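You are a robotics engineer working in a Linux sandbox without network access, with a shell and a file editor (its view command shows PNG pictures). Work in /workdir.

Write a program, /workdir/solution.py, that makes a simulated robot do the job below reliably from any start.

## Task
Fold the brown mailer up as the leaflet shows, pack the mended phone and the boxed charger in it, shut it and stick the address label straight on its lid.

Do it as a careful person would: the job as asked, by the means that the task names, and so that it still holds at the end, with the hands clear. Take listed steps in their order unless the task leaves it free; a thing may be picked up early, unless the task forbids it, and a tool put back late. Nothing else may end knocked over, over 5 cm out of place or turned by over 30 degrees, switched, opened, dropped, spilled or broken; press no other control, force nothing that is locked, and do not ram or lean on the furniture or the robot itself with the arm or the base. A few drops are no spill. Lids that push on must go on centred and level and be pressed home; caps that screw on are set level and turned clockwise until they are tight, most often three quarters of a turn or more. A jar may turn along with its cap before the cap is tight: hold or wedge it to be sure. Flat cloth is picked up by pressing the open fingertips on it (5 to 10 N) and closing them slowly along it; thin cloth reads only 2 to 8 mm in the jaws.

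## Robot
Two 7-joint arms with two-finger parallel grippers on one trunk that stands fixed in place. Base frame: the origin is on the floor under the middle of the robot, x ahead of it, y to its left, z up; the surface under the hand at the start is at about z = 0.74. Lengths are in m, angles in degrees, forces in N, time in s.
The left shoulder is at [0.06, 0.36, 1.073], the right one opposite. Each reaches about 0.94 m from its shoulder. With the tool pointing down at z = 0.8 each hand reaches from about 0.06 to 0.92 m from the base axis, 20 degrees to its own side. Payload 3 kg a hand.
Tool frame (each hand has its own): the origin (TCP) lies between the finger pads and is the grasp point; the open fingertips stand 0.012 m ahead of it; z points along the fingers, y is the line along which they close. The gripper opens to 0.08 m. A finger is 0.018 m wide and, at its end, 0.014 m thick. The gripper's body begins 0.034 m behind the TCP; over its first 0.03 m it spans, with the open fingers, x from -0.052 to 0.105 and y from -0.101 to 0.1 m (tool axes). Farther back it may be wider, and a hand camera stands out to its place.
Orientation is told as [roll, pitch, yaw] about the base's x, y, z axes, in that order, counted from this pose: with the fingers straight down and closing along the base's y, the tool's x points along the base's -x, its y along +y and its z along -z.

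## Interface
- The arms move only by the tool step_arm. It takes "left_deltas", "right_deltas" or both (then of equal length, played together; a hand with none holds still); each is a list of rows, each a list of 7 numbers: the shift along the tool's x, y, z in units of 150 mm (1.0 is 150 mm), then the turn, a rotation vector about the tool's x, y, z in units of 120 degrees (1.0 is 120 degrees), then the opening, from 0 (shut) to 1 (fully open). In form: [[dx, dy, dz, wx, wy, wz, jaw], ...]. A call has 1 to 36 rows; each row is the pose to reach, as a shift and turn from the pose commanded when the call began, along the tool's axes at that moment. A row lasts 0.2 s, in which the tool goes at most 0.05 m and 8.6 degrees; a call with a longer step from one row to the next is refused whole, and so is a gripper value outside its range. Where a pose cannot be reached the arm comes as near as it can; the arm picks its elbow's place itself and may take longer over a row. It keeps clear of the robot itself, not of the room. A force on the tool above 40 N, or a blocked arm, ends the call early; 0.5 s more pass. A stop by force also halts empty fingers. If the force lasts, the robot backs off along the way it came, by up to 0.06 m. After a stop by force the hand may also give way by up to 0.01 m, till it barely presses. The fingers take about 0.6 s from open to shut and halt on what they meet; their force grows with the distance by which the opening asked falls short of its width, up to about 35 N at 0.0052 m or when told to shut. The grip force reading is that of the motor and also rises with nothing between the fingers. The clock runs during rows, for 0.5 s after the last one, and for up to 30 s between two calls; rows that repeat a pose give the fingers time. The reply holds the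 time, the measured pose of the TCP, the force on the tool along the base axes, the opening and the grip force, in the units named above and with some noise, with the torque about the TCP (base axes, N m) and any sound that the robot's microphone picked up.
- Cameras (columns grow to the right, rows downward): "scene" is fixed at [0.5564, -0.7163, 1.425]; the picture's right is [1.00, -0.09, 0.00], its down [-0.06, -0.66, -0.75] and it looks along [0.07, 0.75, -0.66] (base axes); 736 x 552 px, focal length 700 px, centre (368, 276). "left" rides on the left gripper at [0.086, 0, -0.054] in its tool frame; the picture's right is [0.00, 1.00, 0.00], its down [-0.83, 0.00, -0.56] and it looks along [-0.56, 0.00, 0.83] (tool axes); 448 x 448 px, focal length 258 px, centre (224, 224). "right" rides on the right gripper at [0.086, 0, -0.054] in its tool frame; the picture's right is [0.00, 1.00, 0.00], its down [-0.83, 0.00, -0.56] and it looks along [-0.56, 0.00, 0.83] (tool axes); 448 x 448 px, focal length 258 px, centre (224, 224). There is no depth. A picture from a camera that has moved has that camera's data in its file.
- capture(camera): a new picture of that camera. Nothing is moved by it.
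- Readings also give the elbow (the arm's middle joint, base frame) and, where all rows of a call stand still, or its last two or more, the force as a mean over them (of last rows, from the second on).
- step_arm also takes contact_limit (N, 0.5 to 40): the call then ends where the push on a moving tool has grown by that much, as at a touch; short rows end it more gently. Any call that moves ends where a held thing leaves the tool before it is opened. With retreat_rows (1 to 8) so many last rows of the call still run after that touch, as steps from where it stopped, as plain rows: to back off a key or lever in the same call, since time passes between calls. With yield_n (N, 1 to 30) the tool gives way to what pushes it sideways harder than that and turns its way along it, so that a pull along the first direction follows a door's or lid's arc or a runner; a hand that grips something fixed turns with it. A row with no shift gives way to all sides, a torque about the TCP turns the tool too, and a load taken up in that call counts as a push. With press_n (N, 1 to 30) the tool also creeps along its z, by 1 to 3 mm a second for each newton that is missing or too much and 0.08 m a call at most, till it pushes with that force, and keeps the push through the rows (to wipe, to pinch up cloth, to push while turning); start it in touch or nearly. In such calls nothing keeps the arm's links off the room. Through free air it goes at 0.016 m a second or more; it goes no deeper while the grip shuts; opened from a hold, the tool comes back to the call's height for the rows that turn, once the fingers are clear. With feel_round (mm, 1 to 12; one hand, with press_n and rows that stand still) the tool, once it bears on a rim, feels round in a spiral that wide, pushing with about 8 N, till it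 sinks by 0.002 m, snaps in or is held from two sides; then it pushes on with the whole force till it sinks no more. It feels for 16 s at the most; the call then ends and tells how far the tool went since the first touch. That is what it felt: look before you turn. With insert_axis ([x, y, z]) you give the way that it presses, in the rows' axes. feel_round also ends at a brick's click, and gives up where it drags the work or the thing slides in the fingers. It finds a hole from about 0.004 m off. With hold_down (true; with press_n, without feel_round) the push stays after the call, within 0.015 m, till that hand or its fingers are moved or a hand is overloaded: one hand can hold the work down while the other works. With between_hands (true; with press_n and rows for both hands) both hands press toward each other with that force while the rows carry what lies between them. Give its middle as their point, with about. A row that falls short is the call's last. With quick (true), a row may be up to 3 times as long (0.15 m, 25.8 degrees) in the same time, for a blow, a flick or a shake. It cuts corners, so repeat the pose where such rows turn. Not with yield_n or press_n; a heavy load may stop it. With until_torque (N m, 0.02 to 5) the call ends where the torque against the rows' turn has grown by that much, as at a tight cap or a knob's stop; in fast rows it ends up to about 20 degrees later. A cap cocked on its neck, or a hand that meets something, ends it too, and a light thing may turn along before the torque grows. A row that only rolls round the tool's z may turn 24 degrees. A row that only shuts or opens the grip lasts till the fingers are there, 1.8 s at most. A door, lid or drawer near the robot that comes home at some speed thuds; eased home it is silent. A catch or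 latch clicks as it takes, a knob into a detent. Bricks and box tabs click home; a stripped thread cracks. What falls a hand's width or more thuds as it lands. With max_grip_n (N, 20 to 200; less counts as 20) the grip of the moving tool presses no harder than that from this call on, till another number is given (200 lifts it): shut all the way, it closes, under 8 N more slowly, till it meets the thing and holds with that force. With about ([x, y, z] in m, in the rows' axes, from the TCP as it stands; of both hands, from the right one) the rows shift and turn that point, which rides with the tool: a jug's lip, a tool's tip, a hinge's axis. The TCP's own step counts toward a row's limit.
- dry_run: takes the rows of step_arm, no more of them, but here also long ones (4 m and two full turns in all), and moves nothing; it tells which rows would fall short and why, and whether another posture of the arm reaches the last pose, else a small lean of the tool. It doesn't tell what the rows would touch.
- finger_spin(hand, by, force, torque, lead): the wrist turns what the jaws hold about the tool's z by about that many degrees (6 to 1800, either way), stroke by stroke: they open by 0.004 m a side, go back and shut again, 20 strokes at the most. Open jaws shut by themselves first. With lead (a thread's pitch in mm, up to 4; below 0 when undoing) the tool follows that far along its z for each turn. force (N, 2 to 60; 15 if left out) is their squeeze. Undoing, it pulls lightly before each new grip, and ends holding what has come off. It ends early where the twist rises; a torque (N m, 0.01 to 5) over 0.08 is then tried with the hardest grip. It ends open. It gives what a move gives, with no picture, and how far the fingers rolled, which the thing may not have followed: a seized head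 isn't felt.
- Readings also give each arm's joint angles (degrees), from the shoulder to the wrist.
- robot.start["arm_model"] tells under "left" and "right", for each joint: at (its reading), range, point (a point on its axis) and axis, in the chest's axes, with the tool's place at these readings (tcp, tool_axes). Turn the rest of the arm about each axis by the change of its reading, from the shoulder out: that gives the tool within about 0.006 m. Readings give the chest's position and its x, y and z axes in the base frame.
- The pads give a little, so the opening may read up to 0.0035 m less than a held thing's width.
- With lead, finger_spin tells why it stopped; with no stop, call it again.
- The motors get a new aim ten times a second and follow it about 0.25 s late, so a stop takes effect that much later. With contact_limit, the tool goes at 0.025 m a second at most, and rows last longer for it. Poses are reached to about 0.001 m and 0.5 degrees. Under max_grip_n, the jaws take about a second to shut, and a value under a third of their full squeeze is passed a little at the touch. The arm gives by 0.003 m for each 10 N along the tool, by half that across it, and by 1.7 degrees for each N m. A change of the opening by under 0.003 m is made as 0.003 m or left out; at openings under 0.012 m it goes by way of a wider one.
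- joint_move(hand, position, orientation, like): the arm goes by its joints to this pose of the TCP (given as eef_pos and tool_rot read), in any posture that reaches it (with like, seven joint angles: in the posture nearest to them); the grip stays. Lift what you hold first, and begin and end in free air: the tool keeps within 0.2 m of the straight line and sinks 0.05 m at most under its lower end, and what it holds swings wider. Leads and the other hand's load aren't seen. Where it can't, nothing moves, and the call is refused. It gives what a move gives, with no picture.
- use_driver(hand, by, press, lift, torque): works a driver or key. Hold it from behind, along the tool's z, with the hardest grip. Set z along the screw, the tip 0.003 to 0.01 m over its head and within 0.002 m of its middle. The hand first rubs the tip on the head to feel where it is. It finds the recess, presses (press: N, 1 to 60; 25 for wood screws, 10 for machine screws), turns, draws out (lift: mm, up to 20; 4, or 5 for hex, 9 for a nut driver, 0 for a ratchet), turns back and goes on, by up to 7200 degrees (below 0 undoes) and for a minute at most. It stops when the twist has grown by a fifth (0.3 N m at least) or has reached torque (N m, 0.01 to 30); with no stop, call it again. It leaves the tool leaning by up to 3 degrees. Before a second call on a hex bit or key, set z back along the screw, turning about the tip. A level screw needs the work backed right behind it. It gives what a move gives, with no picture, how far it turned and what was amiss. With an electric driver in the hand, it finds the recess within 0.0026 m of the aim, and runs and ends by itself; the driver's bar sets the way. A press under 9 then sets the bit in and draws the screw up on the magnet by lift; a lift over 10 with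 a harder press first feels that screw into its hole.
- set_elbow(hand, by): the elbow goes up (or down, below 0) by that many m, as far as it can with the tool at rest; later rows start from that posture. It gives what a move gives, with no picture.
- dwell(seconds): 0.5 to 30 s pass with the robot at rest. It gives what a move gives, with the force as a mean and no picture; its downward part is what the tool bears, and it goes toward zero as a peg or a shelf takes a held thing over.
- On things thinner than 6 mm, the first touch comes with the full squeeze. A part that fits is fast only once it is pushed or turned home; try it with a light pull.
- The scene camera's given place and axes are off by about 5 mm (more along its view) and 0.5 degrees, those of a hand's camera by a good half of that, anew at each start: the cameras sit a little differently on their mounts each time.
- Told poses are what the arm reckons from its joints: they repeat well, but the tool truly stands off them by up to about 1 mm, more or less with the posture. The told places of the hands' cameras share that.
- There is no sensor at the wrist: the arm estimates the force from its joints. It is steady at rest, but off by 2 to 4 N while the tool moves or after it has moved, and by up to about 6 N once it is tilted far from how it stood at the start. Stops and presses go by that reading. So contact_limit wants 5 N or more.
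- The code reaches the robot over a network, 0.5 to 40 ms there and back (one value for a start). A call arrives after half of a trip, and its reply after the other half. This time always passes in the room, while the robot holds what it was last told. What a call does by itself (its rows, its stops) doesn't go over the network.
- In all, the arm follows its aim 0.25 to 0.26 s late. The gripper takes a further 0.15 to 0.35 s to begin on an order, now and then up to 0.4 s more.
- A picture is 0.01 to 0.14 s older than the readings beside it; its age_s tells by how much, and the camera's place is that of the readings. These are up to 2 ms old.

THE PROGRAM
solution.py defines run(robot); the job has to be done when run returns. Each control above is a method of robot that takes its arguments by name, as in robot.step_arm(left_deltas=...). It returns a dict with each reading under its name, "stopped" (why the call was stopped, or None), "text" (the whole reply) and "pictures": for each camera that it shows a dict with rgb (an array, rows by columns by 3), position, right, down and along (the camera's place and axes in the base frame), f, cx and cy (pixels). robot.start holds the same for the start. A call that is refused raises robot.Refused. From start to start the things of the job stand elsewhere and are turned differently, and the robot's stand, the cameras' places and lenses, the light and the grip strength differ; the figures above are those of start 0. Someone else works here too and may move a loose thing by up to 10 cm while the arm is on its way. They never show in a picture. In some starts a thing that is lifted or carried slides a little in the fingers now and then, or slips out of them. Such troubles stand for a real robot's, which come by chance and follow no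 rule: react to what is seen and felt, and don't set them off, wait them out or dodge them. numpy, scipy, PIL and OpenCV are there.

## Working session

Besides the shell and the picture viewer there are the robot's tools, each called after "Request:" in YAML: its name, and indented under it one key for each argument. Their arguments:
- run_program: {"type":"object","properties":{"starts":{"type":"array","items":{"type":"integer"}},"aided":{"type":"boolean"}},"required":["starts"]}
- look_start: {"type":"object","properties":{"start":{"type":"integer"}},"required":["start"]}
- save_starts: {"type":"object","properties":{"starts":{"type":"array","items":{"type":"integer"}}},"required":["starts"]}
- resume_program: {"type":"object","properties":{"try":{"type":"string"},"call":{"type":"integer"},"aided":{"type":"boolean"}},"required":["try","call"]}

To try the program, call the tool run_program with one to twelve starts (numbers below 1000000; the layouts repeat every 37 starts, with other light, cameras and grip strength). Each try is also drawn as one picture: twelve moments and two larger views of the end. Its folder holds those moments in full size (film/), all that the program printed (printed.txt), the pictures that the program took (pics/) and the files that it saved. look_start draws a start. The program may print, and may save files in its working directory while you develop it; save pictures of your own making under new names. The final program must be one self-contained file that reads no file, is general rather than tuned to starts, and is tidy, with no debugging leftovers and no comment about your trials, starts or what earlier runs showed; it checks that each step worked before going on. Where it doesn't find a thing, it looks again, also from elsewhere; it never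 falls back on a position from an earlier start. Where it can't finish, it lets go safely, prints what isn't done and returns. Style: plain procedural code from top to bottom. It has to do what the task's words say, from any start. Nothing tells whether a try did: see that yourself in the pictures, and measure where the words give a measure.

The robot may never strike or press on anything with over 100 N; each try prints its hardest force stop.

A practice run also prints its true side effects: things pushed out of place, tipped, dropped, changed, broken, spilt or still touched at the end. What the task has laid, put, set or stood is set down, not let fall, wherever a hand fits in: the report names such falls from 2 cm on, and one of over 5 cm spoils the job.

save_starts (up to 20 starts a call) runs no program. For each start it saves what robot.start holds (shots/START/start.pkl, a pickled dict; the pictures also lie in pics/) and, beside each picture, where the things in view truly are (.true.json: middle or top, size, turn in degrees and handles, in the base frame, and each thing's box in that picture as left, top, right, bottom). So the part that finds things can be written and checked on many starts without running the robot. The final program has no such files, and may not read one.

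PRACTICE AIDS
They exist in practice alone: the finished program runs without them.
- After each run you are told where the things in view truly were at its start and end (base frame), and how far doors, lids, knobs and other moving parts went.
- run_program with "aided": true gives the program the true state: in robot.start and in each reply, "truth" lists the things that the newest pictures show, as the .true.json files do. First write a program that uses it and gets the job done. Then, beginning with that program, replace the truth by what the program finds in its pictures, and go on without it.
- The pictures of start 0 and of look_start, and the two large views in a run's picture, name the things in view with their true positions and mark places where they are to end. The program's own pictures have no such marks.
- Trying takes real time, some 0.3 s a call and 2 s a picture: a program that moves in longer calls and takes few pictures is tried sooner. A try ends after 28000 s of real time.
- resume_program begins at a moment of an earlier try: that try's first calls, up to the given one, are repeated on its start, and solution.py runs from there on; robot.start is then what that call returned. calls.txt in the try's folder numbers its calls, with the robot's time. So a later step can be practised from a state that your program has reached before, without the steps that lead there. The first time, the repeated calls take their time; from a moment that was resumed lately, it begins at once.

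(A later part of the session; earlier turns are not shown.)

View /workdir/view/a.png

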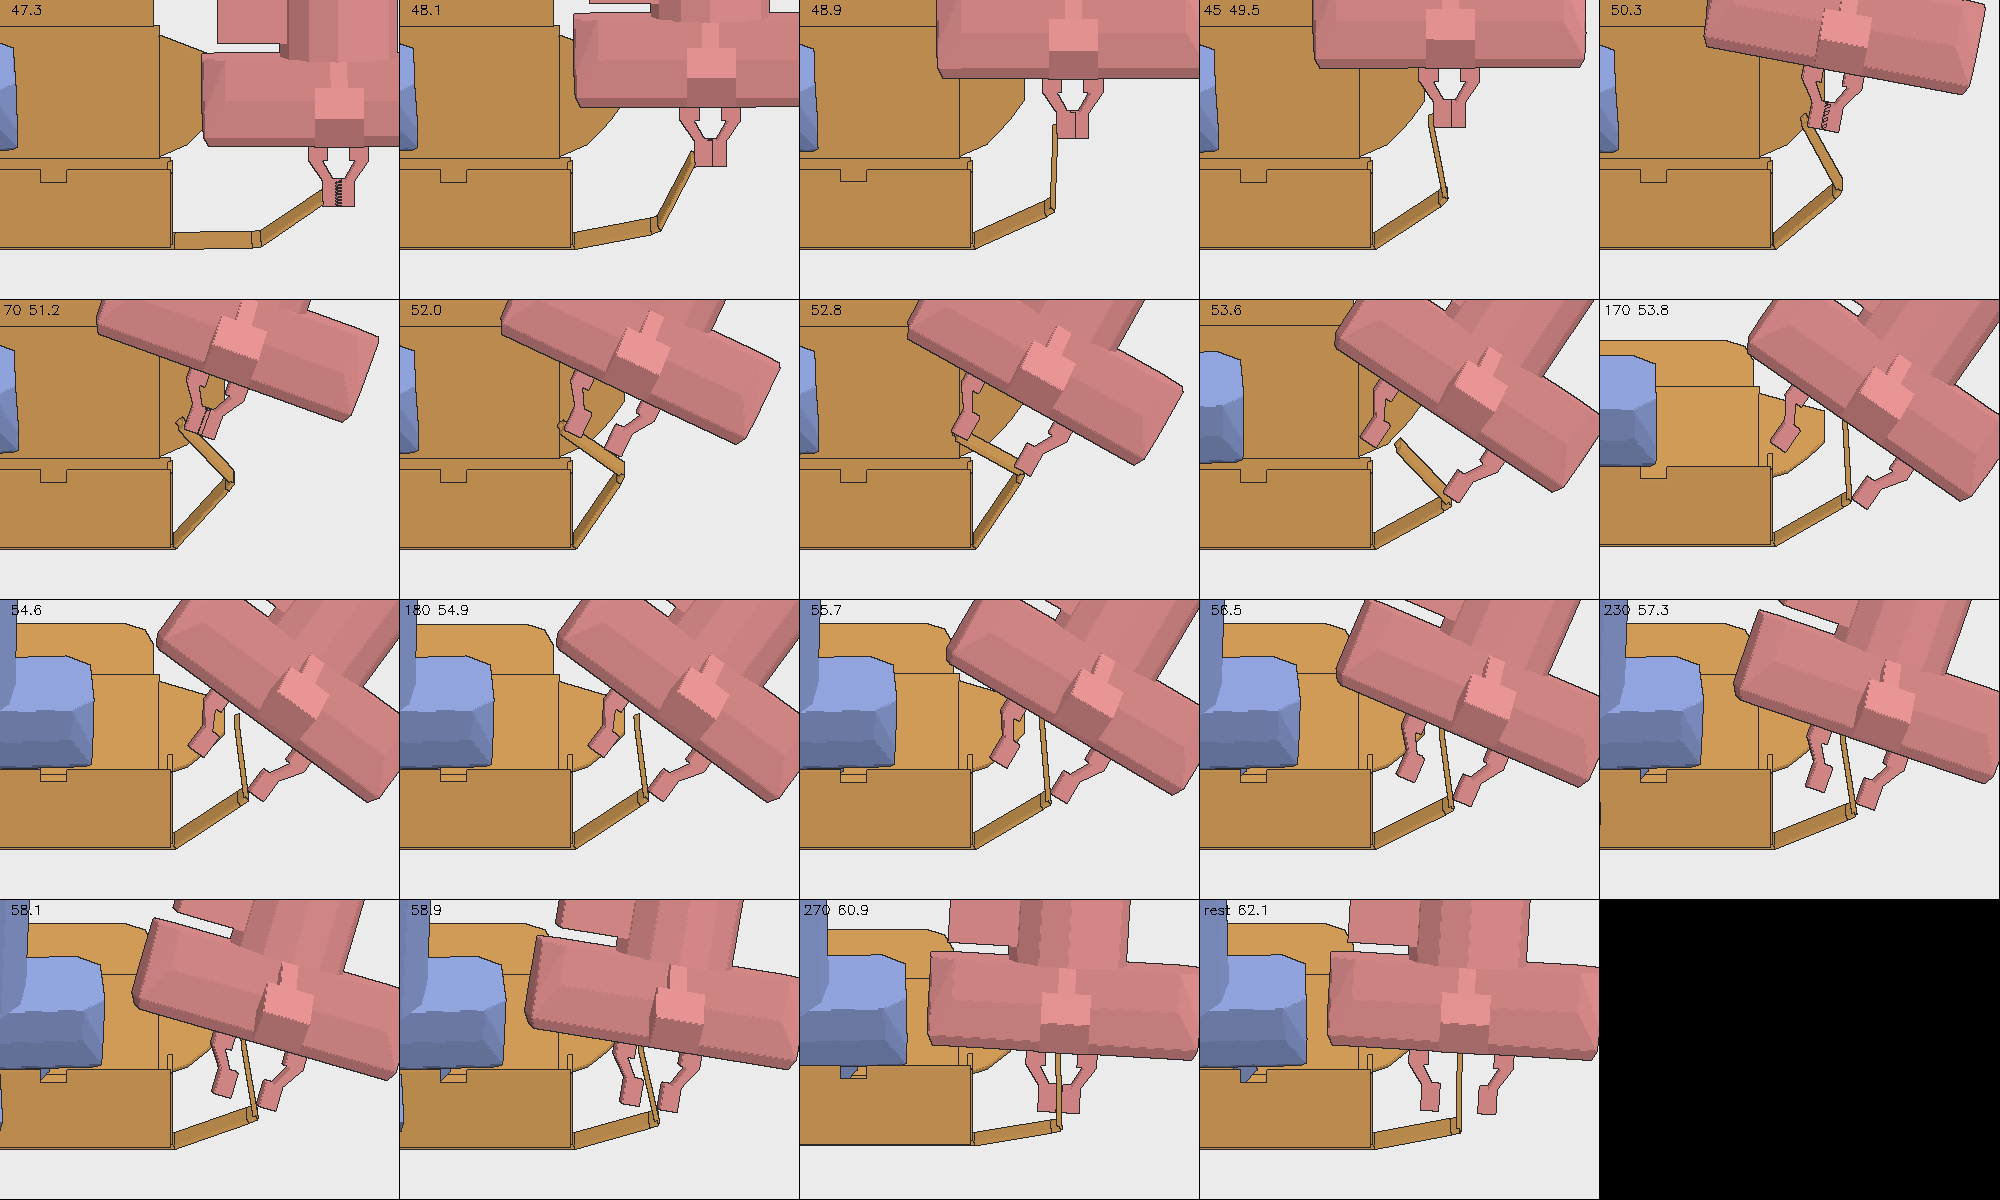

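```bash
cd /workdir; ls; cat mk.sh
```

```text
__pycache__
dev
mk.sh
mont.py
pics
runs
shots
solution.py
start0
view
#!/bin/bash
# mk.sh 'body of run()' : builds a practice solution.py
cd /workdir; { cat dev/core.py dev/dbg.py dev/fold.py; echo; echo 'def run(the_robot):'; echo '    start(the_robot)'; echo "$1" | sed 's/^/    /'; } > solution.py; python3 -m py_compile solution.py
```

```bash
cd /workdir; cat dev/core.py; cat dev/dbg.py; cat dev/fold.py
```

```text
import numpy as np
import cv2
from scipy.spatial.transform import Rotation

LEFT, RIGHT = -1, 1
NAME = {LEFT: 'left', RIGHT: 'right'}
DOWN = np.diag([-1., 1., -1.])

robot = None
reading = {}
aim = {}
frame = {}


class Trouble(Exception):
    """A step did not work."""


def vec(*values):
    return np.array(values, float)


def sin(degrees):
    return np.sin(np.radians(degrees))


def cos(degrees):
    return np.cos(np.radians(degrees))


def turn(axis, degrees):
    return Rotation.from_rotvec(np.asarray(axis, float) * np.radians(degrees)).as_matrix()


def spin(degrees):
    return turn((0, 0, 1), degrees)


def measured(hand):
    rotation = Rotation.from_euler('xyz', reading[NAME[hand] + '_tool_rot'], degrees=True).as_matrix() @ DOWN
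    return np.array(reading[NAME[hand] + '_eef_pos']) * 1000, rotation


def gap(hand):
    return reading[NAME[hand] + '_finger_gap'] * 1000


def force(hand):
    return np.array(reading[NAME[hand] + '_wrist_force'])


def rows_along(hand, way, step, swing):
    """Poses from the present aim through the waypoints (place, rotation, opening; None keeps one)."""
    place, rotation, opening = aim[hand]
    rows = []
    for point in way:
        to, to_rotation, opening = [old if new is None else new for old, new in zip((place, rotation, opening), point)]
        axis = Rotation.from_matrix(rotation.T @ to_rotation).as_rotvec()
        count = max(1, int(np.ceil(max(np.linalg.norm(to - place) / step, np.degrees(np.linalg.norm(axis)) / swing) - 1e-6)))
        for share in np.arange(1, count + 1) / count:
            rows.append((place + share * (to - place), rotation @ Rotation.from_rotvec(axis * share).as_matrix(), opening))
        place, rotation = to, to_rotation
    return rows


def move(ways, step=40., swing=8., **options):
    """Play waypoints for one or both hands. Tells why the move was stopped, or None."""
    paths = {hand: rows_along(hand, way, step, swing) for hand, way in ways.items()}
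    length = max(map(len, paths.values()))
    for first in range(0, length, 36):
        deltas, last = {}, {}
        for hand, path in paths.items():
            place, rotation, _ = aim[hand]
            rows = (path + path[-1:] * length)[first:min(first + 36, length)]
            last[hand] = rows[-1]
            deltas[NAME[hand] + '_deltas'] = [
                [*map(float, rotation.T @ (to - place) / 150),
                 *map(float, Rotation.from_matrix(rotation.T @ to_rotation).as_rotvec(degrees=True) / 120),
                 float(np.clip(opening / 80, 0, 1))] for to, to_rotation, opening in rows]
        reading.update(robot.step_arm(**deltas, **options))
        stopped = reading['stopped']
        for hand, pose in last.items():
            short = np.linalg.norm(measured(hand)[0] - pose[0]) > 12
            aim[hand] = (*measured(hand), pose[2]) if stopped or short or 'press_n' in options else pose
            if short and not stopped and 'press_n' not in options:
                stopped = f'the {NAME[hand]} arm fell short {local(measured(hand)[0])} of {local(pose[0])} ' + str(reading.get(NAME[hand] + '_joint angles')) + ' '.join(l for l in reading['text'].split('\n') if ':' not in l[:22])
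        if stopped:
            if 'as much as was asked' not in stopped: print('   STOP', stopped[:400] if 'short' in stopped else stopped[:75])
            return stopped


def go(hand, *way, **options):
    return move({hand: way}, **options)


def world(point):
    return frame['origin'] + frame['axes'] @ np.asarray(point, float)


def local(point):
    return (point - frame['origin']) @ frame['axes']


def at(side, point, camera, lean=(0, 0), finger=(0, 0), opening=0, back=0):
    """Hand pose that puts a point of the fingertips at a point of the mailer's frame.

    All is told for the right side and mirrored for the left. camera: bearing of the hand's camera;
    lean: how far the wrist leans from upright, and its bearing; finger: the tip's point (tool x, y).
    """
    mirror = np.diag([side, 1., 1.])
    rotation = turn((-sin(lean[1]), cos(lean[1]), 0), lean[0]) @ spin(camera - 180) @ DOWN
    place = vec(*point) - rotation @ vec(*finger, 12 + back)
    return world(mirror @ place), frame['axes'] @ mirror @ rotation @ np.diag([1., side, 1.]), opening


def raised(pose, by):
    return pose[0] + vec(0, 0, by), pose[1], pose[2]


def jaws(hand, opening, **options):
    return go(hand, (None, None, opening), (None, None, None), **options)


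def touch_down(hand, depth, limit=6):
    """Lower the hand slowly till it meets something. Tells how far it went, or None."""
    start = aim[hand][0][2]
    stopped = go(hand, raised(aim[hand], -depth), step=1., contact_limit=limit)
    return start - aim[hand][0][2] if stopped else None


def hold_down(hand, newtons=20):
    axis = aim[hand][1].T @ vec(0, 0, -1)
    return go(hand, *[(None, None, None)] * 5, press_n=newtons, hold_down=True, insert_axis=list(map(float, axis)))


def travel(hand, pose, height=130):
    """Rise, cross over at a safe height above the table, and sink to the pose."""
    level = max(frame['origin'][2] + height, pose[0][2])
    here = aim[hand]
    easing = [raised(pose, by) for by in (30, 16, 7, 2) if pose[0][2] + by < level]
    return go(hand, raised(here, max(0, level - here[0][2])), raised(pose, level - pose[0][2]), *easing, pose)


def elbow_out(hand, place):
    """Take the hand to a place in free air with the elbow swung outward, away from the other arm."""
    reading.update(robot.joint_move(hand=NAME[hand], position=list(place / 1000), orientation=[0, 0, 0],
                                    like=[-70, 55, 75, 140, -80, 60, 55]))
    aim[hand] = (place, DOWN, aim[hand][2])


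def start(the_robot):
    global robot
    robot = the_robot
    reading.update(robot.start)
    if 'left_eef_pos' not in reading or 'capture' in reading.get('text', '')[:40]:
        reading.update(robot.dwell(seconds=.5))
    for hand in NAME:
        aim[hand] = (*measured(hand), min(80, gap(hand)))
np.set_printoptions(precision=1, suppress=True, linewidth=200)
TRUTH = {}
def truth(cams=('right', 'left', 'scene'), need=None):
    TRUTH.clear()
    for c in cams:
        for t in robot.capture(camera=c).get('truth') or []: TRUTH[t['name']] = t
        if need and all(n in TRUTH for n in need): break
    return TRUTH
def true_frame():
    t = truth(need=['brown mailer']).get('brown mailer')
    if t is None: print('   (mailer unseen)'); return
    frame.update(origin=vec(t['centre'][0] * 1000, t['centre'][1] * 1000, 740), axes=spin(t['yaw']))
def short(n): return ''.join(w[0] for w in n.split()[2:-1]) + n.split()[-1][:2]
def state(tag='', only=None, cams=('right', 'left', 'scene')):
    T = truth(cams); m = T.get('brown mailer'); s = ''
    if m:
        d = local(vec(*m['centre']) * 1000); s = f"d=({d[0]:.0f},{d[1]:.0f},{d[2]:.0f}) dyaw={(m['yaw'] - np.degrees(np.arctan2(frame['axes'][1, 0], frame['axes'][0, 0])) + 180) % 360 - 180:.0f} tilt={m['tilt']}"
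    A = ' '.join(f"{short(n)}={t['now']:.0f}" for n, t in sorted(T.items()) if 'moves' in t and 'mailer' in n and (abs(t['now']) > 2.5 if only is None else any(short(n).startswith(o) for o in only.split())))
    F = ' '.join(f"{NAME[h][0].upper()}{(force(h) @ frame['axes']).round().astype(int)}" for h in NAME if np.abs(force(h)).max() > 2.5)
    E = ' '.join(f"{reading[NAME[h] + '_elbow'][1] * 1000:.0f}" for h in NAME) if 'left_elbow' in reading else ''
    snd = ' '.join(l for l in reading['text'].split('\n') if 'sound' in l or 'click' in l or 'heard' in l)
    print(f'{tag}: {A} | {s} | {F} {E} {snd}', ('| ' + robot.contacts()) if 'sim' in vars(robot) else '')
    if 'sim' in vars(robot): robot.snap(tag)
def pin(hand, point, opening=80, lean=15, newtons=22, camera=0, toward=0):
    """Press the fingertips on a point of the mailer and keep them there."""
    travel(hand, raised(at(hand, point, camera, (lean, toward), (9, 0), opening), 6))
    touch_down(hand, 14, 8)
    hold_down(hand, newtons)


def pin_side(hand):
    pin(hand, (128, 0, 3), opening=66)


def stand_clear(hand, point=(210, -60, 170)):
    travel(hand, at(hand, point, -90, opening=aim[hand][2]), height=150)


def fold_front_wall():
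    def pusher(angle, radius=58, drop=0):
        point = (30, -51.5 - radius * cos(angle) - 1.5 * sin(angle), 1.5 + radius * sin(angle) - 1.5 * cos(angle) - drop)
        return at(RIGHT, point, 0, finger=(0, -13))
    stand_clear(RIGHT)
    pin(LEFT, (52, 55, 3), lean=22, newtons=25)
    travel(RIGHT, pusher(0, 68, 7))
    go(RIGHT, pusher(0, 54.5, 7), step=4)
    state('in')
    go(RIGHT, *[pusher(a, 54.5 + a / 40, 7) for a in range(5, 61, 5)])
    state('60')
    go(RIGHT, *[pusher(a, 57 + (60 - a) / 5, 9) for a in range(55, 19, -5)])
    state('rest')
    true_frame()
    pin(LEFT, (52, 112, 3), lean=22, newtons=25)
    go(RIGHT, pusher(22, 66, 10), *[pusher(a, 56, 10) for a in range(25, 91, 5)])
    state('90')
    go(RIGHT, *[pusher(a, 47) for a in range(95, 161, 5)])
    state('160')
    go(RIGHT, *[pusher(a, 47) for a in range(150, 59, -10)])
    state('rest')


def flip_back_ear(side):
    def pusher(x, z):
        return at(side, (x, 73, z), -90, finger=(0, 13))
    def on_arc(angle, radius, drop=0):
        return pusher(87.5 + radius * cos(angle), floor + radius * sin(angle) - drop)
    travel(side, pusher(143, 5))
    floor = 5 - touch_down(side, 10) + .6
    go(side, pusher(143, floor), on_arc(0, 44.5), step=3)
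    state('in')
    go(side, *[on_arc(a, 44.5) for a in range(6, 49, 6)])
    state('48')
    go(side, *[on_arc(a, 45 + (48 - a) / 5) for a in range(42, 5, -6)], pusher(143, 3))
    state('rest')
    go(side, pusher(143, 3), *[on_arc(a, 45, 10) for a in range(20, 91, 10)])
    state('90')
    go(side, *[pusher(87.5 + 37 * cos(a), 3 + 37 * sin(a)) for a in range(100, 151, 10)], pusher(42, 14), pusher(40, 6))
    state('170')
    go(side, pusher(50, 30), pusher(75, 60), pusher(100, 70))
    state('rest')


def fold_front_ear(side):
    def finger_at(x, y, opening=80, z=27):
        return at(side, (x, y, z), 0, finger=(0, -opening / 2 - 6.5), opening=opening)
    def around(angle, radius=35):
        return finger_at(87.5 + radius * cos(angle), -56 + radius * sin(angle), z=np.interp(angle, (-45, 20), (21, 27)))
    travel(side, around(-65))
    go(side, *[around(a) for a in range(-55, 46, 10)])
    state('45')
    go(side, *[around(a) for a in range(55, 116, 10)])
    state('115')
    go(side, *[finger_at(73, -24, o) for o in (70, 60, 50, 40, 30, 30)])
    state('closed')
    go(side, *[finger_at(x, -52.5 + o, o) for x, o in ((68, 26), (63, 21), (59, 16), (57, 12), (56, 8), (56, 6), (56, 6))])
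    state('squeezed')
    go(side, *[finger_at(56, -56 + o, o) for o in (14, 24, 36, 50, 60, 60)])
    go(side, raised(aim[side], 60))
    state('rest')


def slide_mailer(hand, side, origin, axes):
    travel(hand, at(side, (87.5, 76, 16), -90, opening=40))
    jaws(hand, 0)
    go(hand, raised(aim[hand], 2))
    place, rotation, _ = aim[hand]
    change = axes @ frame['axes'].T
    go(hand, (origin + change @ (place - frame['origin']), change @ rotation, 0), step=20, swing=6)
    go(hand, raised(aim[hand], -2))
    jaws(hand, 30)
    go(hand, raised(aim[hand], 60))


def raise_back_wall():
    """A left fingertip rides the slanted edge of the left back ear up and over, and stays on it."""
    def on_ear(angle, press):
        out, up = 37 - .56 * press, 45.6 - .83 * press
        point = (87.5 - np.interp(angle, (55, 90), (0, 7)), 51.5 + up * cos(angle) - out * sin(angle), 1.5 + up * sin(angle) + out * cos(angle))
        return at(LEFT, point, -90, (np.interp(angle, (0, 90), (12, 35)), -90), (9, 46.5), 80)
    pin(RIGHT, (120, -4, 3), opening=70, lean=15, newtons=28)
    travel(LEFT, on_ear(0, -8))
    go(LEFT, on_ear(0, 2), step=3)
    state('on')
    go(LEFT, *[on_ear(a, 2.5) for a in range(5, 56, 5)])
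    hold_down(LEFT, 15)
    state('55')
    stand_clear(RIGHT)
    state('free')
    go(LEFT, *[on_ear(a, 0) for a in range(55, 97, 3)], press_n=15, insert_axis=list(map(float, aim[LEFT][1].T @ vec(0, 0, -1))))
    state('90')
    hold_down(LEFT, 25)
    state('held')


def side_point(outer, inner, along, top=8):
    """Point on the outside of the inner wall, for these angles of the outer and inner wall to the table."""
    x = 91 + 58 * cos(outer) + 6.6 * cos(outer + top) + along * cos(inner) + 1.5 * sin(inner)
    z = 1.5 + 58 * sin(outer) + 6.6 * sin(outer + top) + along * sin(inner) - 1.5 * cos(inner)
    return x, z


def curl_side(side, y=-22):
    def on_edge(x, z):
        return at(side, (x, y, z), -90, finger=(0, 13))
    travel(side, on_edge(222, 8))
    floor = 8 - touch_down(side, 14) + .6
    go(side, on_edge(222, floor), on_edge(208.5, floor), step=3)
    state('in')
    go(side, *[on_edge(152 + 56.5 * cos(a), floor + 56 * sin(a)) for a in range(4, 47, 6)])
    state('46')
    go(side, on_edge(205, 28), on_edge(216, 22))
    state('rest')


def roll_side(side, y=-22):
    def on_edge(x, z):
        return at(side, (x, y, z), -90, finger=(0, 13))
    def under_edge(outer, inner, below):
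        x, z = side_point(outer, inner, 56)
        return on_edge(x, z - below)
    def on_wall(outer, inner, along, lean, opening):
        x, z = side_point(outer, inner, along)
        clear = 6.5 * abs(sin(inner + lean))
        return at(side, (x + clear * sin(inner), y, z - clear * cos(inner)), -90, (lean, 0), (0, opening / 2 + 6.5), opening)
    def clamp(inner, along, height, slack=0):
        x, z = side_point(90, inner, along, np.interp(inner, (235, 270), (8, 85)))
        span = vec(92.5 + slack - x, z - height)
        return at(side, (x, y, z), -90, (np.degrees(np.arctan2(span[1], span[0])), 0), (0, np.hypot(*span) / 2), np.hypot(*span))
    travel(side, on_edge(216, 4))
    go(side, *[under_edge(*p) for p in np.linspace((0, 16, 11), (8, 48, 11), 5)], *[under_edge(*p) for p in np.linspace((12, 53, 11), (45, 95, 14), 9)])
    state('45')
    go(side, *[on_wall(*p) for p in np.linspace((47, 99, 38, 3, 0), (70, 125, 26, 20, 0), 7)])
    state('70')
    go(side, *[on_wall(*p) for p in np.linspace((72, 128, 26, 22, 5), (88, 170, 28, 35, 62), 12)])
    state('170')
    go(side, *[clamp(180, 32, 42 - slack / 2, slack) for slack in (12, 6, 0, 0)])
    state('180')
    go(side, *[clamp(*p) for p in np.linspace((180, 32, 42), (230, 34, 32), 11)])
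    state('230')
    go(side, *[clamp(*p) for p in np.linspace((230, 34, 32), (270, 34, 25.5), 11)])
    jaws(side, 4)
    state('270')
    go(side, (None, None, 30), (None, None, 30))
    state('rest')
```

```bash
cd /workdir; cat dev/sim.py; cat dev/play.py
```

```text
"""Rough replica (floating hands) with the robot's API, for designing paths."""
import numpy as np, mujoco, cv2, pickle, os
from scipy.spatial.transform import Rotation as Rot
from scipy.spatial import ConvexHull
R0 = np.diag([-1., 1., -1.])
def rect(x0, x1, y0, y1): return [(x0, y0), (x1, y0), (x1, y1), (x0, y1)]
PAN = {'base': (None, None, None, 0, [rect(-82, 82, -51.5, 51.5)] + [[(s * x, y) for x, y in r] for s in (1, -1) for r in (rect(82, 87, 11, 51.5), rect(82, 87, -51.5, -11), rect(87, 91, -51.5, 51.5))]),
       'front wall': ('base', (0, -51.5), (-1, 0, 0), 175, [rect(-87.5, -10, -109.5, -51.5), rect(10, 87.5, -109.5, -51.5), rect(-10, 10, -100, -51.5)]),
       'back wall': ('base', (0, 51.5), (1, 0, 0), 175, [rect(-87.5, 87.5, 51.5, 109.4)]),
       'lid': ('back wall', (0, 109.4), (1, 0, 0), 159, [rect(-79.5, 79.5, 109.4, 209.1)]),
       'tuck flap': ('lid', (0, 209.1), (1, 0, 0), 149, [[(-74.5, 209.1), (74.5, 209.1), (74.5, 239), (68.6, 253), (54.5, 259), (-54.5, 259), (-68.6, 253), (-74.5, 239)]])}
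for s, n in ((1, 'right'), (-1, 'left')):
    m = lambda P, t=1: [[(s * x, t * y) for x, y in P]]
    ear = [(87.5, 54), (135, 54), (135, 90), (110, 106), (87.5, 107)]
    PAN[n + ' front ear'] = ('front wall', (s * 87.5, -54), (0, -s, 0), 53, m(ear, -1))
    PAN[n + ' back ear'] = ('back wall', (s * 87.5, 54), (0, -s, 0), 53, m(ear))
    PAN[n + ' outer wall'] = ('base', (s * 91, 0), (0, -s, 0), 103, m(rect(91, 149, -52, 52)))
    PAN[n + ' wall top'] = (n + ' outer wall', (s * 149, 0), (0, -s, 0), 100, m(rect(149, 155.6, -50, 50)))
    PAN[n + ' inner wall'] = (n + ' wall top', (s * 155.6, 0), (0, -s, 0), 96, m([(155.6, -48), (211.5, -45.5), (211.5, 45.5), (155.6, 48)]) + m(rect(211.5, 214, -8, 8)))
    PAN[n + ' lid wing'] = ('lid', (s * 79.5, 111), (0, -s, 0), 91, m([(79.5, 111), (100, 120), (117, 138), (128, 153), (128, 183), (79.5, 202)]))
def box(x0, x1, y0, y1, z0, z1): return [(x, y, z) for x in (x0, x1) for y in (y0, y1) for z in (z0, z1)]
def cyl(r, z0, z1, cx=0, cy=0): return [(cx + r * np.cos(a), cy + r * np.sin(a), z) for a in np.arange(12) * np.pi / 6 for z in (z0, z1)]
CAM = [tuple(np.array([86, 0, -54]) + Rot.from_euler('y', -34, degrees=True).apply(p)) for p in box(-18, 18, -18, 18, -24, 4)]
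HAND = {'body': box(-19, 19, -97, 97, -34, -36) + box(-26, 26, -101, 101, -42, -60) + box(-31, 31, -85, 85, -70, -100) + box(-20, 20, -102, 102, -60, -100),
        'sensor': box(-52, -30, -18, 18, -80, -40), 'camera': CAM, 'stalk': [(x, y, z + d) for x, z in ((28, -98), (90, -66)) for y in (-6, 6) for d in (-6, 6)],
        'link7': cyl(44, -100, -250), 'knob': box(-20, 20, 0, 90, -112, -150)}
FING = {'pad': box(-9, 9, 0, 13, -7, 12), 'slant': [(x, y, z) for x in (-9, 9) for y, z in ((6, -7), (13, -7), (15, -23), (24, -23))], 'mount': box(-10, 10, 10, 24, -34, -23)}
def build(mu_t, mu_c, mu_f):
    assets, S = [], {}
    def geom(name, pts, o=(0, 0, 0), extra=''):
        P = (np.array(pts, float) - o) / 1000; S[name] = P
        lo, hi = P.min(0), P.max(0)
        if len(P) == 8 and all(len(np.unique(P[:, i].round(6))) == 2 for i in range(3)):
            S[name] = P - (lo + hi) / 2
            return f'<geom name="{name}" type="box" pos="{" ".join(map(str, (lo + hi) / 2))}" size="{" ".join(map(str, (hi - lo) / 2))}" {extra}/>'
        assets.append(f'<mesh name="{name}" vertex="{" ".join(map(str, P.ravel()))}"/>')
        return f'<geom name="{name}" type="mesh" mesh="{name}" {extra}/>'
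    def panel(n, po):
        par, piv, ax, L, polys = PAN[n]; o = np.array([*(piv or (0, 0)), 1.5])
        x = f'<body name="{n}" pos="{" ".join(map(str, (o - po) / 1000))}">'
        x += '<freejoint name="mailer"/>' if par is None else f'<joint name="{n}" axis="{" ".join(map(str, ax))}" stiffness="{.4 * L / 175}" damping="{.004 * L / 175}" armature="2e-5" range="-100 172" frictionloss="{.003 * L / 175}"/>'
        for i, p in enumerate(polys): x += geom(f'{n}#{i}', [(a, b, z) for a, b in p for z in (0, 3)], o, f'density="170" friction="{mu_c}"')
        return x + ''.join(panel(k, o) for k in PAN if PAN[k][0] == n) + '</body>'
    w = panel('base', np.zeros(3))
    for h, ct in (('left', 2), ('right', 4)):
        e = f'contype="{ct}" conaffinity="{7 - ct}" density="1" '
        w += f'<body name="{h}" gravcomp="1"><freejoint name="{h}"/><inertial pos="0 0 0" mass="3" diaginertia=".03 .03 .03"/>' + ''.join(geom(f'{h[0].upper()}.{k}', v, extra=e + 'friction=".6"') for k, v in HAND.items())
        for s in (1, -1):
            w += f'<body name="{h}{s}" gravcomp="1"><joint name="{h}{s}" type="slide" axis="0 {s} 0" range="0 .04" damping="150"/><inertial pos="0 0 0" mass=".1" diaginertia="1e-4 1e-4 1e-4"/>'
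            w += ''.join(geom(f'{h[0].upper()}.{k}{"+" if s > 0 else "-"}', [(x, s * y, z) for x, y, z in v], extra=e + f'friction="{mu_f}"') for k, v in FING.items()) + '</body>'
        w += '</body>'
    for n, sz, ms in (('mended phone', (25, 59, 8.5), .1), ('boxed charger', (26, 37, 9.5), .05)):
        w += f'<body name="{n}"><freejoint name="{n}"/>' + geom(n, box(-sz[0], sz[0], -sz[1], sz[1], -sz[2], sz[2]), extra=f'mass="{ms}" friction=".5"') + '</body>'
    xml = f'''<mujoco><option timestep=".001" integrator="implicitfast" cone="elliptic" impratio="10"/><default><geom solref=".003 1" solimp=".98 .995 .001"/></default><asset>{"".join(assets)}</asset>
    <worldbody><geom name="table" type="box" pos=".925 0 .69" size=".5 1 .05" friction="{mu_t}" priority="1"/>{w}</worldbody>
    <equality>{"".join(f'<joint joint1="{h}1" joint2="{h}-1" solref=".004 1"/>' for h in ("left", "right"))}</equality></mujoco>'''
    return mujoco.MjModel.from_xml_string(xml)
class Refused(Exception): pass
class Robot:
    Refused = Refused
    def __init__(s, state=None, at=(.52, -.06, -90), mu_t=.6, mu_c=.55, mu_f=.6, angles=None):
        s.m = m = build(mu_t, mu_c, mu_f); s.d = d = mujoco.MjData(m); s.sim = True
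        s.hn = [n for n in PAN if n != 'base']; s.hq = np.array([m.joint(n).qposadr[0] for n in s.hn])
        s.put('mailer', (at[0], at[1], .7415), Rot.from_euler('z', at[2], degrees=True).as_matrix())
        s.put('mended phone', (.5, .6, .7485), np.eye(3)); s.put('boxed charger', (.7, .6, .7495), np.eye(3))
        s.cmd = {'left': [np.array([.54, .25, 1.03]), R0, 1.], 'right': [np.array([.6, -.25, 1.]), R0, 1.]}
        for h in s.cmd:
            s.put(h, *s.cmd[h][:2])
            for k in (1, -1): d.joint(f'{h}{k}').qpos = .04
        s.push = {'left': np.zeros(3), 'right': np.zeros(3)}; s.rest = np.zeros(16); s.peak = np.zeros(16); s.age = np.zeros(16); s.hj = np.array([m.joint(n).id for n in s.hn]); s.hl = np.array([PAN[n][3] for n in s.hn]); s.aim = {h: list(c) for h, c in s.cmd.items()}; s.grip = {h: 35 for h in s.cmd}
        if state:
            z = pickle.load(open(f'/workdir/dev/states/{state}.pkl', 'rb')); d.qpos[:] = z['q']; s.rest = z['rest']; s.peak = z['peak']; s.age = z['age']; s.cmd = z['cmd']; s.push = z['push']; s.aim = z['aim']
        for n, (a, r) in (angles or {}).items(): i = s.hn.index(n); d.qpos[s.hq[i]] = np.radians(a); s.rest[i] = r; s.peak[i] = abs(r) / .6 + 13.5
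        s.F = {h: np.zeros(3) for h in s.cmd}; s.creep = z['creep'] if state else {h: np.zeros(3) for h in s.cmd}; s.touch = {}; s.frames = []; s.film = 0
        mujoco.mj_forward(m, d); s.run(.1); s.start = s.reply()
    def put(s, n, p, R): s.d.joint(n).qpos[:] = [*p, *Rot.from_matrix(R).as_quat(scalar_first=True)]
    def save(s, name):
        os.makedirs('/workdir/dev/states', exist_ok=True)
        pickle.dump(dict(q=s.d.qpos.copy(), rest=s.rest, creep=s.creep, peak=s.peak, age=s.age, cmd=s.cmd, push=s.push, aim=s.aim), open(f'/workdir/dev/states/{name}.pkl', 'wb'))
    def pose(s, h): b = s.d.body(h); return b.xpos.copy(), b.xmat.reshape(3, 3).copy()
    def run(s, T, goal=None, lim=40, F0=None):
        m, d = s.m, s.d; n = max(1, round(T / .005)); a0 = {h: list(a) for h, a in s.aim.items()}
        rv = {h: Rot.from_matrix(g[1] @ a0[h][1].T).as_rotvec() for h, g in (goal or {}).items()}
        for i in range(n):
            for h in s.cmd:
                if goal and h in goal:
                    t = (i + 1) / n; s.aim[h][0] = a0[h][0] + t * (goal[h][0] - a0[h][0]); s.aim[h][1] = cv2.Rodrigues(rv[h] * t)[0] @ a0[h][1]
                pn = np.linalg.norm(s.push[h])
                if pn:
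                    u = s.push[h] / pn; s.creep[h] += u * np.clip((pn + s.F[h] @ u) * .002, -.02, .02) * .005
                    if s.creep[h] @ u > .015: s.creep[h] = u * .015
                s.aim[h][2] += np.clip(s.cmd[h][2] - s.aim[h][2], -.005 / .6, .005 / .6)
            th = np.degrees(d.qpos[s.hq])
            s.peak = np.maximum(s.peak, np.abs(th)); work = np.abs(th - s.rest) > .6 * (.4 * s.peak + 8.1)
            s.age = np.where(work & (s.peak > 25), s.age + (1 - s.age) * .005 / 2.5, s.age); gain = .6 * (1 + .14 * s.age)
            s.rest = np.maximum(s.rest, np.where(th > 0, gain * (th - 13.5), -200)); s.rest = np.minimum(s.rest, np.where(th < 0, gain * (th + 13.5), 200))
            s.rest = np.where((th >= 0) & (s.rest > th + 14.5), th + 14.5, np.where((th <= 0) & (s.rest < th - 14.5), th - 14.5, s.rest))
            pk = np.maximum(s.peak, 13.5)
            m.jnt_stiffness[s.hj] = s.hl / 175 * .22 * np.interp(pk, (13.5, 20, 34, 62, 85, 117, 150), (1, .96, .87, .77, .68, .6, .52)) * (1 - .25 * s.age) / np.radians(.4 * pk + 8.1)
            m.qpos_spring[s.hq] = np.radians(s.rest)
            for k in range(5):
                for h in s.cmd:
                    b = d.body(h); R = b.xmat.reshape(3, 3); j = d.joint(h); e = s.aim[h][0] + s.creep[h] - b.xpos; z = R[:, 2]
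                    F = 6667 * e - 3334 * z * (z @ e); s.F[h] += .05 * (-F + 220 * j.qvel[:3] - s.F[h])
                    E = s.aim[h][1] @ R.T
                    b.xfrc_applied[:3] = F - 220 * j.qvel[:3]
                    b.xfrc_applied[3:] = 33.7 * .5 * np.array([E[2, 1] - E[1, 2], E[0, 2] - E[2, 0], E[1, 0] - E[0, 1]]) - 1.8 * R @ j.qvel[3:]
                    for q in (1, -1):
                        jj = d.joint(f'{h}{q}'); jj.qfrc_applied = min(s.grip[h], max(-s.grip[h], 13000 * (s.aim[h][2] * .04 - (.002 if s.aim[h][2] == 0 else 0) - jj.qpos[0])))
                mujoco.mj_step(m, d)
            if i % 10 == 0: s.log()
            for h in (goal or {}):
                if np.linalg.norm(s.F[h]) > 40: return f'{h} hand: force passed its limit at 40 N'
                if F0 and np.linalg.norm(s.F[h] - F0[h]) > lim: return 'the push grew by as much as was asked'
    def log(s):
        f = np.zeros(6); acc = {}
        for i in range(s.d.ncon):
            c = s.d.contact[i]; k = tuple(sorted(s.m.geom(g).name.split('#')[0] for g in c.geom)); mujoco.mj_contactForce(s.m, s.d, i, f); acc[k] = acc.get(k, 0) + f[0]
        for k, v in acc.items(): s.touch[k] = max(s.touch.get(k, 0), v)
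    def contacts(s, lim=1.):
        sh = lambda n: n if n[1] == '.' or ' ' not in n else ''.join(w[0] for w in n.split()[:-1]) + n.split()[-1][:2]
        o = ' '.join(f'{sh(a)}/{sh(b)}={v:.0f}' for (a, b), v in sorted(s.touch.items()) if v > lim and not ('table' in (a, b) and a[1] != '.') and not (a[1:5] == '.pad' and a[0] == getattr(s, 'quiet', ''))); s.touch = {}; return o
    def truth(s):
        out = [dict(name='brown mailer ' + n, now=round(float(np.degrees(s.d.qpos[q])), 1), moves='turns') for n, q in zip(s.hn, s.hq)]
        for n, b in (('brown mailer', 'base'), ('mended phone',) * 2, ('boxed charger',) * 2):
            p, R = s.pose(b); out.append(dict(name=n, centre=p, yaw=round(float(np.degrees(np.arctan2(R[1, 0], R[0, 0]))), 1), tilt=round(float(np.degrees(np.arccos(min(1, R[2, 2]))))))) 
        return out
    def reply(s, stopped=None):
        r = dict(stopped=stopped, text='', clock=s.d.time, truth=s.truth(), pictures={c: {} for c in ('left', 'right', 'scene')})
        for h in s.cmd:
            p, R = s.pose(h); r[h + '_eef_pos'] = p; r[h + '_tool_rot'] = Rot.from_matrix(R @ R0).as_euler('xyz', degrees=True)
            r[h + '_wrist_force'] = s.F[h].copy(); r[h + '_finger_gap'] = float(2 * s.d.joint(h + '1').qpos[0])
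        return r
    def capture(s, camera): return s.reply()
    def dwell(s, seconds): s.run(min(seconds, 4)); return s.reply()
    def step_arm(s, left_deltas=None, right_deltas=None, contact_limit=None, press_n=None, hold_down=False, insert_axis=None, max_grip_n=None):
        rows = {h: r for h, r in (('left', left_deltas), ('right', right_deltas)) if r}; c0 = {h: list(s.cmd[h]) for h in rows}; F0 = {h: s.F[h].copy() for h in rows}; stop = None
        for h in rows:
            s.push[h] = np.zeros(3); s.aim[h][0] = s.aim[h][0] + s.creep[h]; s.creep[h] = np.zeros(3)
            if max_grip_n: s.grip[h] = min(35, max_grip_n)
        for i in range(len(next(iter(rows.values())))):
            T = .2
            for h, r in rows.items():
                r = np.array(r[i]); p, R = c0[h][0] + c0[h][1] @ r[:3] * .15, c0[h][1] @ Rot.from_rotvec(np.radians(r[3:6] * 120)).as_matrix()
                dist = np.linalg.norm(p - s.cmd[h][0])
                if dist > .0501: raise Refused('step too long')
                if contact_limit: T = max(T, dist / .025)
                if dist < 1e-6 and r[6] != s.cmd[h][2]: T = max(T, .7)
                s.cmd[h] = [p, R, r[6]]
                if press_n: s.push[h] = c0[h][1] @ np.array(insert_axis or (0, 0, 1.)) * press_n
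            stop = s.run(T, {h: s.cmd[h] for h in rows}, contact_limit or 99, F0 if contact_limit else None)
            if s.film and i % s.film == s.film - 1: s.snap()
            if stop: break
        if stop or press_n:
            for h in rows:
                s.cmd[h][:2] = s.pose(h)
                if stop: s.push[h] *= 0; s.aim[h][:2] = s.pose(h); s.creep[h] *= 0
        s.run(.25)
        if press_n and not hold_down:
            for h in rows: s.push[h] *= 0
        return s.reply(stop)
    view = dict(az=-90, el=25, c=(0, 30, 50), w=420)
    def snap(s, tag='', **kw): s.frames.append(render(s.m, s.d, tag, **{**s.view, **kw}))
    def sheet(s, most=16, cols=4, f="/workdir/view/a.png"):
        fr = s.frames if len(s.frames) <= most else [s.frames[int(i)] for i in np.linspace(0, len(s.frames) - 1, most)]
        fr = fr + [fr[0] * 0] * (-len(fr) % cols); cv2.imwrite(f, np.vstack([np.hstack(fr[i:i + cols]) for i in range(0, len(fr), cols)])); s.frames = []
_H = {}
def render(m, d, tag, az, el, c, w, size=(400, 300), frame=None):
    """orthographic; az = direction (mailer frame) from which it is seen"""
    b = d.body('base'); yaw = np.arctan2(b.xmat[3], b.xmat[0]); o = np.array([*b.xpos[:2], .74]); M = Rot.from_euler('z', yaw).as_matrix()
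    a, e = np.radians([az, el]); out = np.array([np.cos(a) * np.cos(e), np.sin(a) * np.cos(e), np.sin(e)]); rt = np.array([-np.sin(a), np.cos(a), 0]); A = np.array([rt, -np.cross(out, rt), out])
    img = np.full((size[1], size[0], 3), 235, np.uint8); zb = np.full(size[::-1], -1e9); idb = np.zeros(size[::-1], int); k = size[0] / w
    for g in range(1, m.ngeom):
        if g not in _H:
            P = np.array(box(-1, 1, -1, 1, -1, 1)) * m.geom_size[g] if m.geom_type[g] == 6 else m.mesh_vert[m.mesh_vertadr[m.geom_dataid[g]]:][:m.mesh_vertnum[m.geom_dataid[g]]].astype(float)
            _H[g] = P, ConvexHull(P)
        P, H = _H[g]; R = d.geom_xmat[g].reshape(3, 3); Q = (((P @ R.T + d.geom_xpos[g] - o) @ M) * 1000 - c) @ A.T * k + [size[0] / 2, size[1] / 2, 0]; N = H.equations[:, :3] @ R.T @ M @ A.T; nm = m.geom(g).name
        col = np.array((230, 170, 150) if nm[:2] == 'L.' else (150, 150, 235) if nm[:2] == 'R.' else (90, 190, 90) if nm[:4] in ('mend', 'boxe') else (90, 160, 215))
        for t, n in zip(H.simplices, N):
            if n[2] < .02: continue
            T = Q[t]; x0, y0 = np.maximum(T[:, :2].min(0).astype(int), 0); x1, y1 = np.minimum(T[:, :2].max(0).astype(int) + 2, size)
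            if x1 <= x0 or y1 <= y0: continue
            mk = np.zeros((y1 - y0, x1 - x0), np.uint8); cv2.fillConvexPoly(mk, ((T[:, :2] - [x0, y0]) * 16).astype(np.int32), 1, shift=4)
            yy, xx = np.mgrid[y0:y1, x0:x1]; z = np.clip(T[0, 2] - (n[0] * (xx - T[0, 0]) + n[1] * (yy - T[0, 1])) / n[2], T[:, 2].min(), T[:, 2].max()); ok = (mk > 0) & (z > zb[y0:y1, x0:x1])
            zb[y0:y1, x0:x1][ok] = z[ok]; idb[y0:y1, x0:x1][ok] = m.geom_bodyid[g]; img[y0:y1, x0:x1][ok] = col * (.65 + .35 * n @ np.array([.4, -.6, .69]))
    img[:-1, :-1][(idb[1:, :-1] != idb[:-1, :-1]) | (idb[:-1, 1:] != idb[:-1, :-1])] = 40
    cv2.putText(img, f'{tag} {d.time:.1f}', (3, 14), 0, .45, (0, 0, 0)); img[-1] = img[:, -1] = 0
    return img
import sys,time; sys.path.insert(0,'/workdir/dev')
import sim
for f in ('core','dbg','fold'): exec(compile(open(f'/workdir/dev/{f}.py').read(),f,'exec'))
def begin(st=None,**kw):
    r=sim.Robot(st,**kw); start(r); true_frame(); return r
EARS={"front wall":(87,87),**{f"{a} {b} ear":(90,90 if b=="back" else 95) for a in("left","right") for b in("front","back")}}
exec(sys.argv[1])
```

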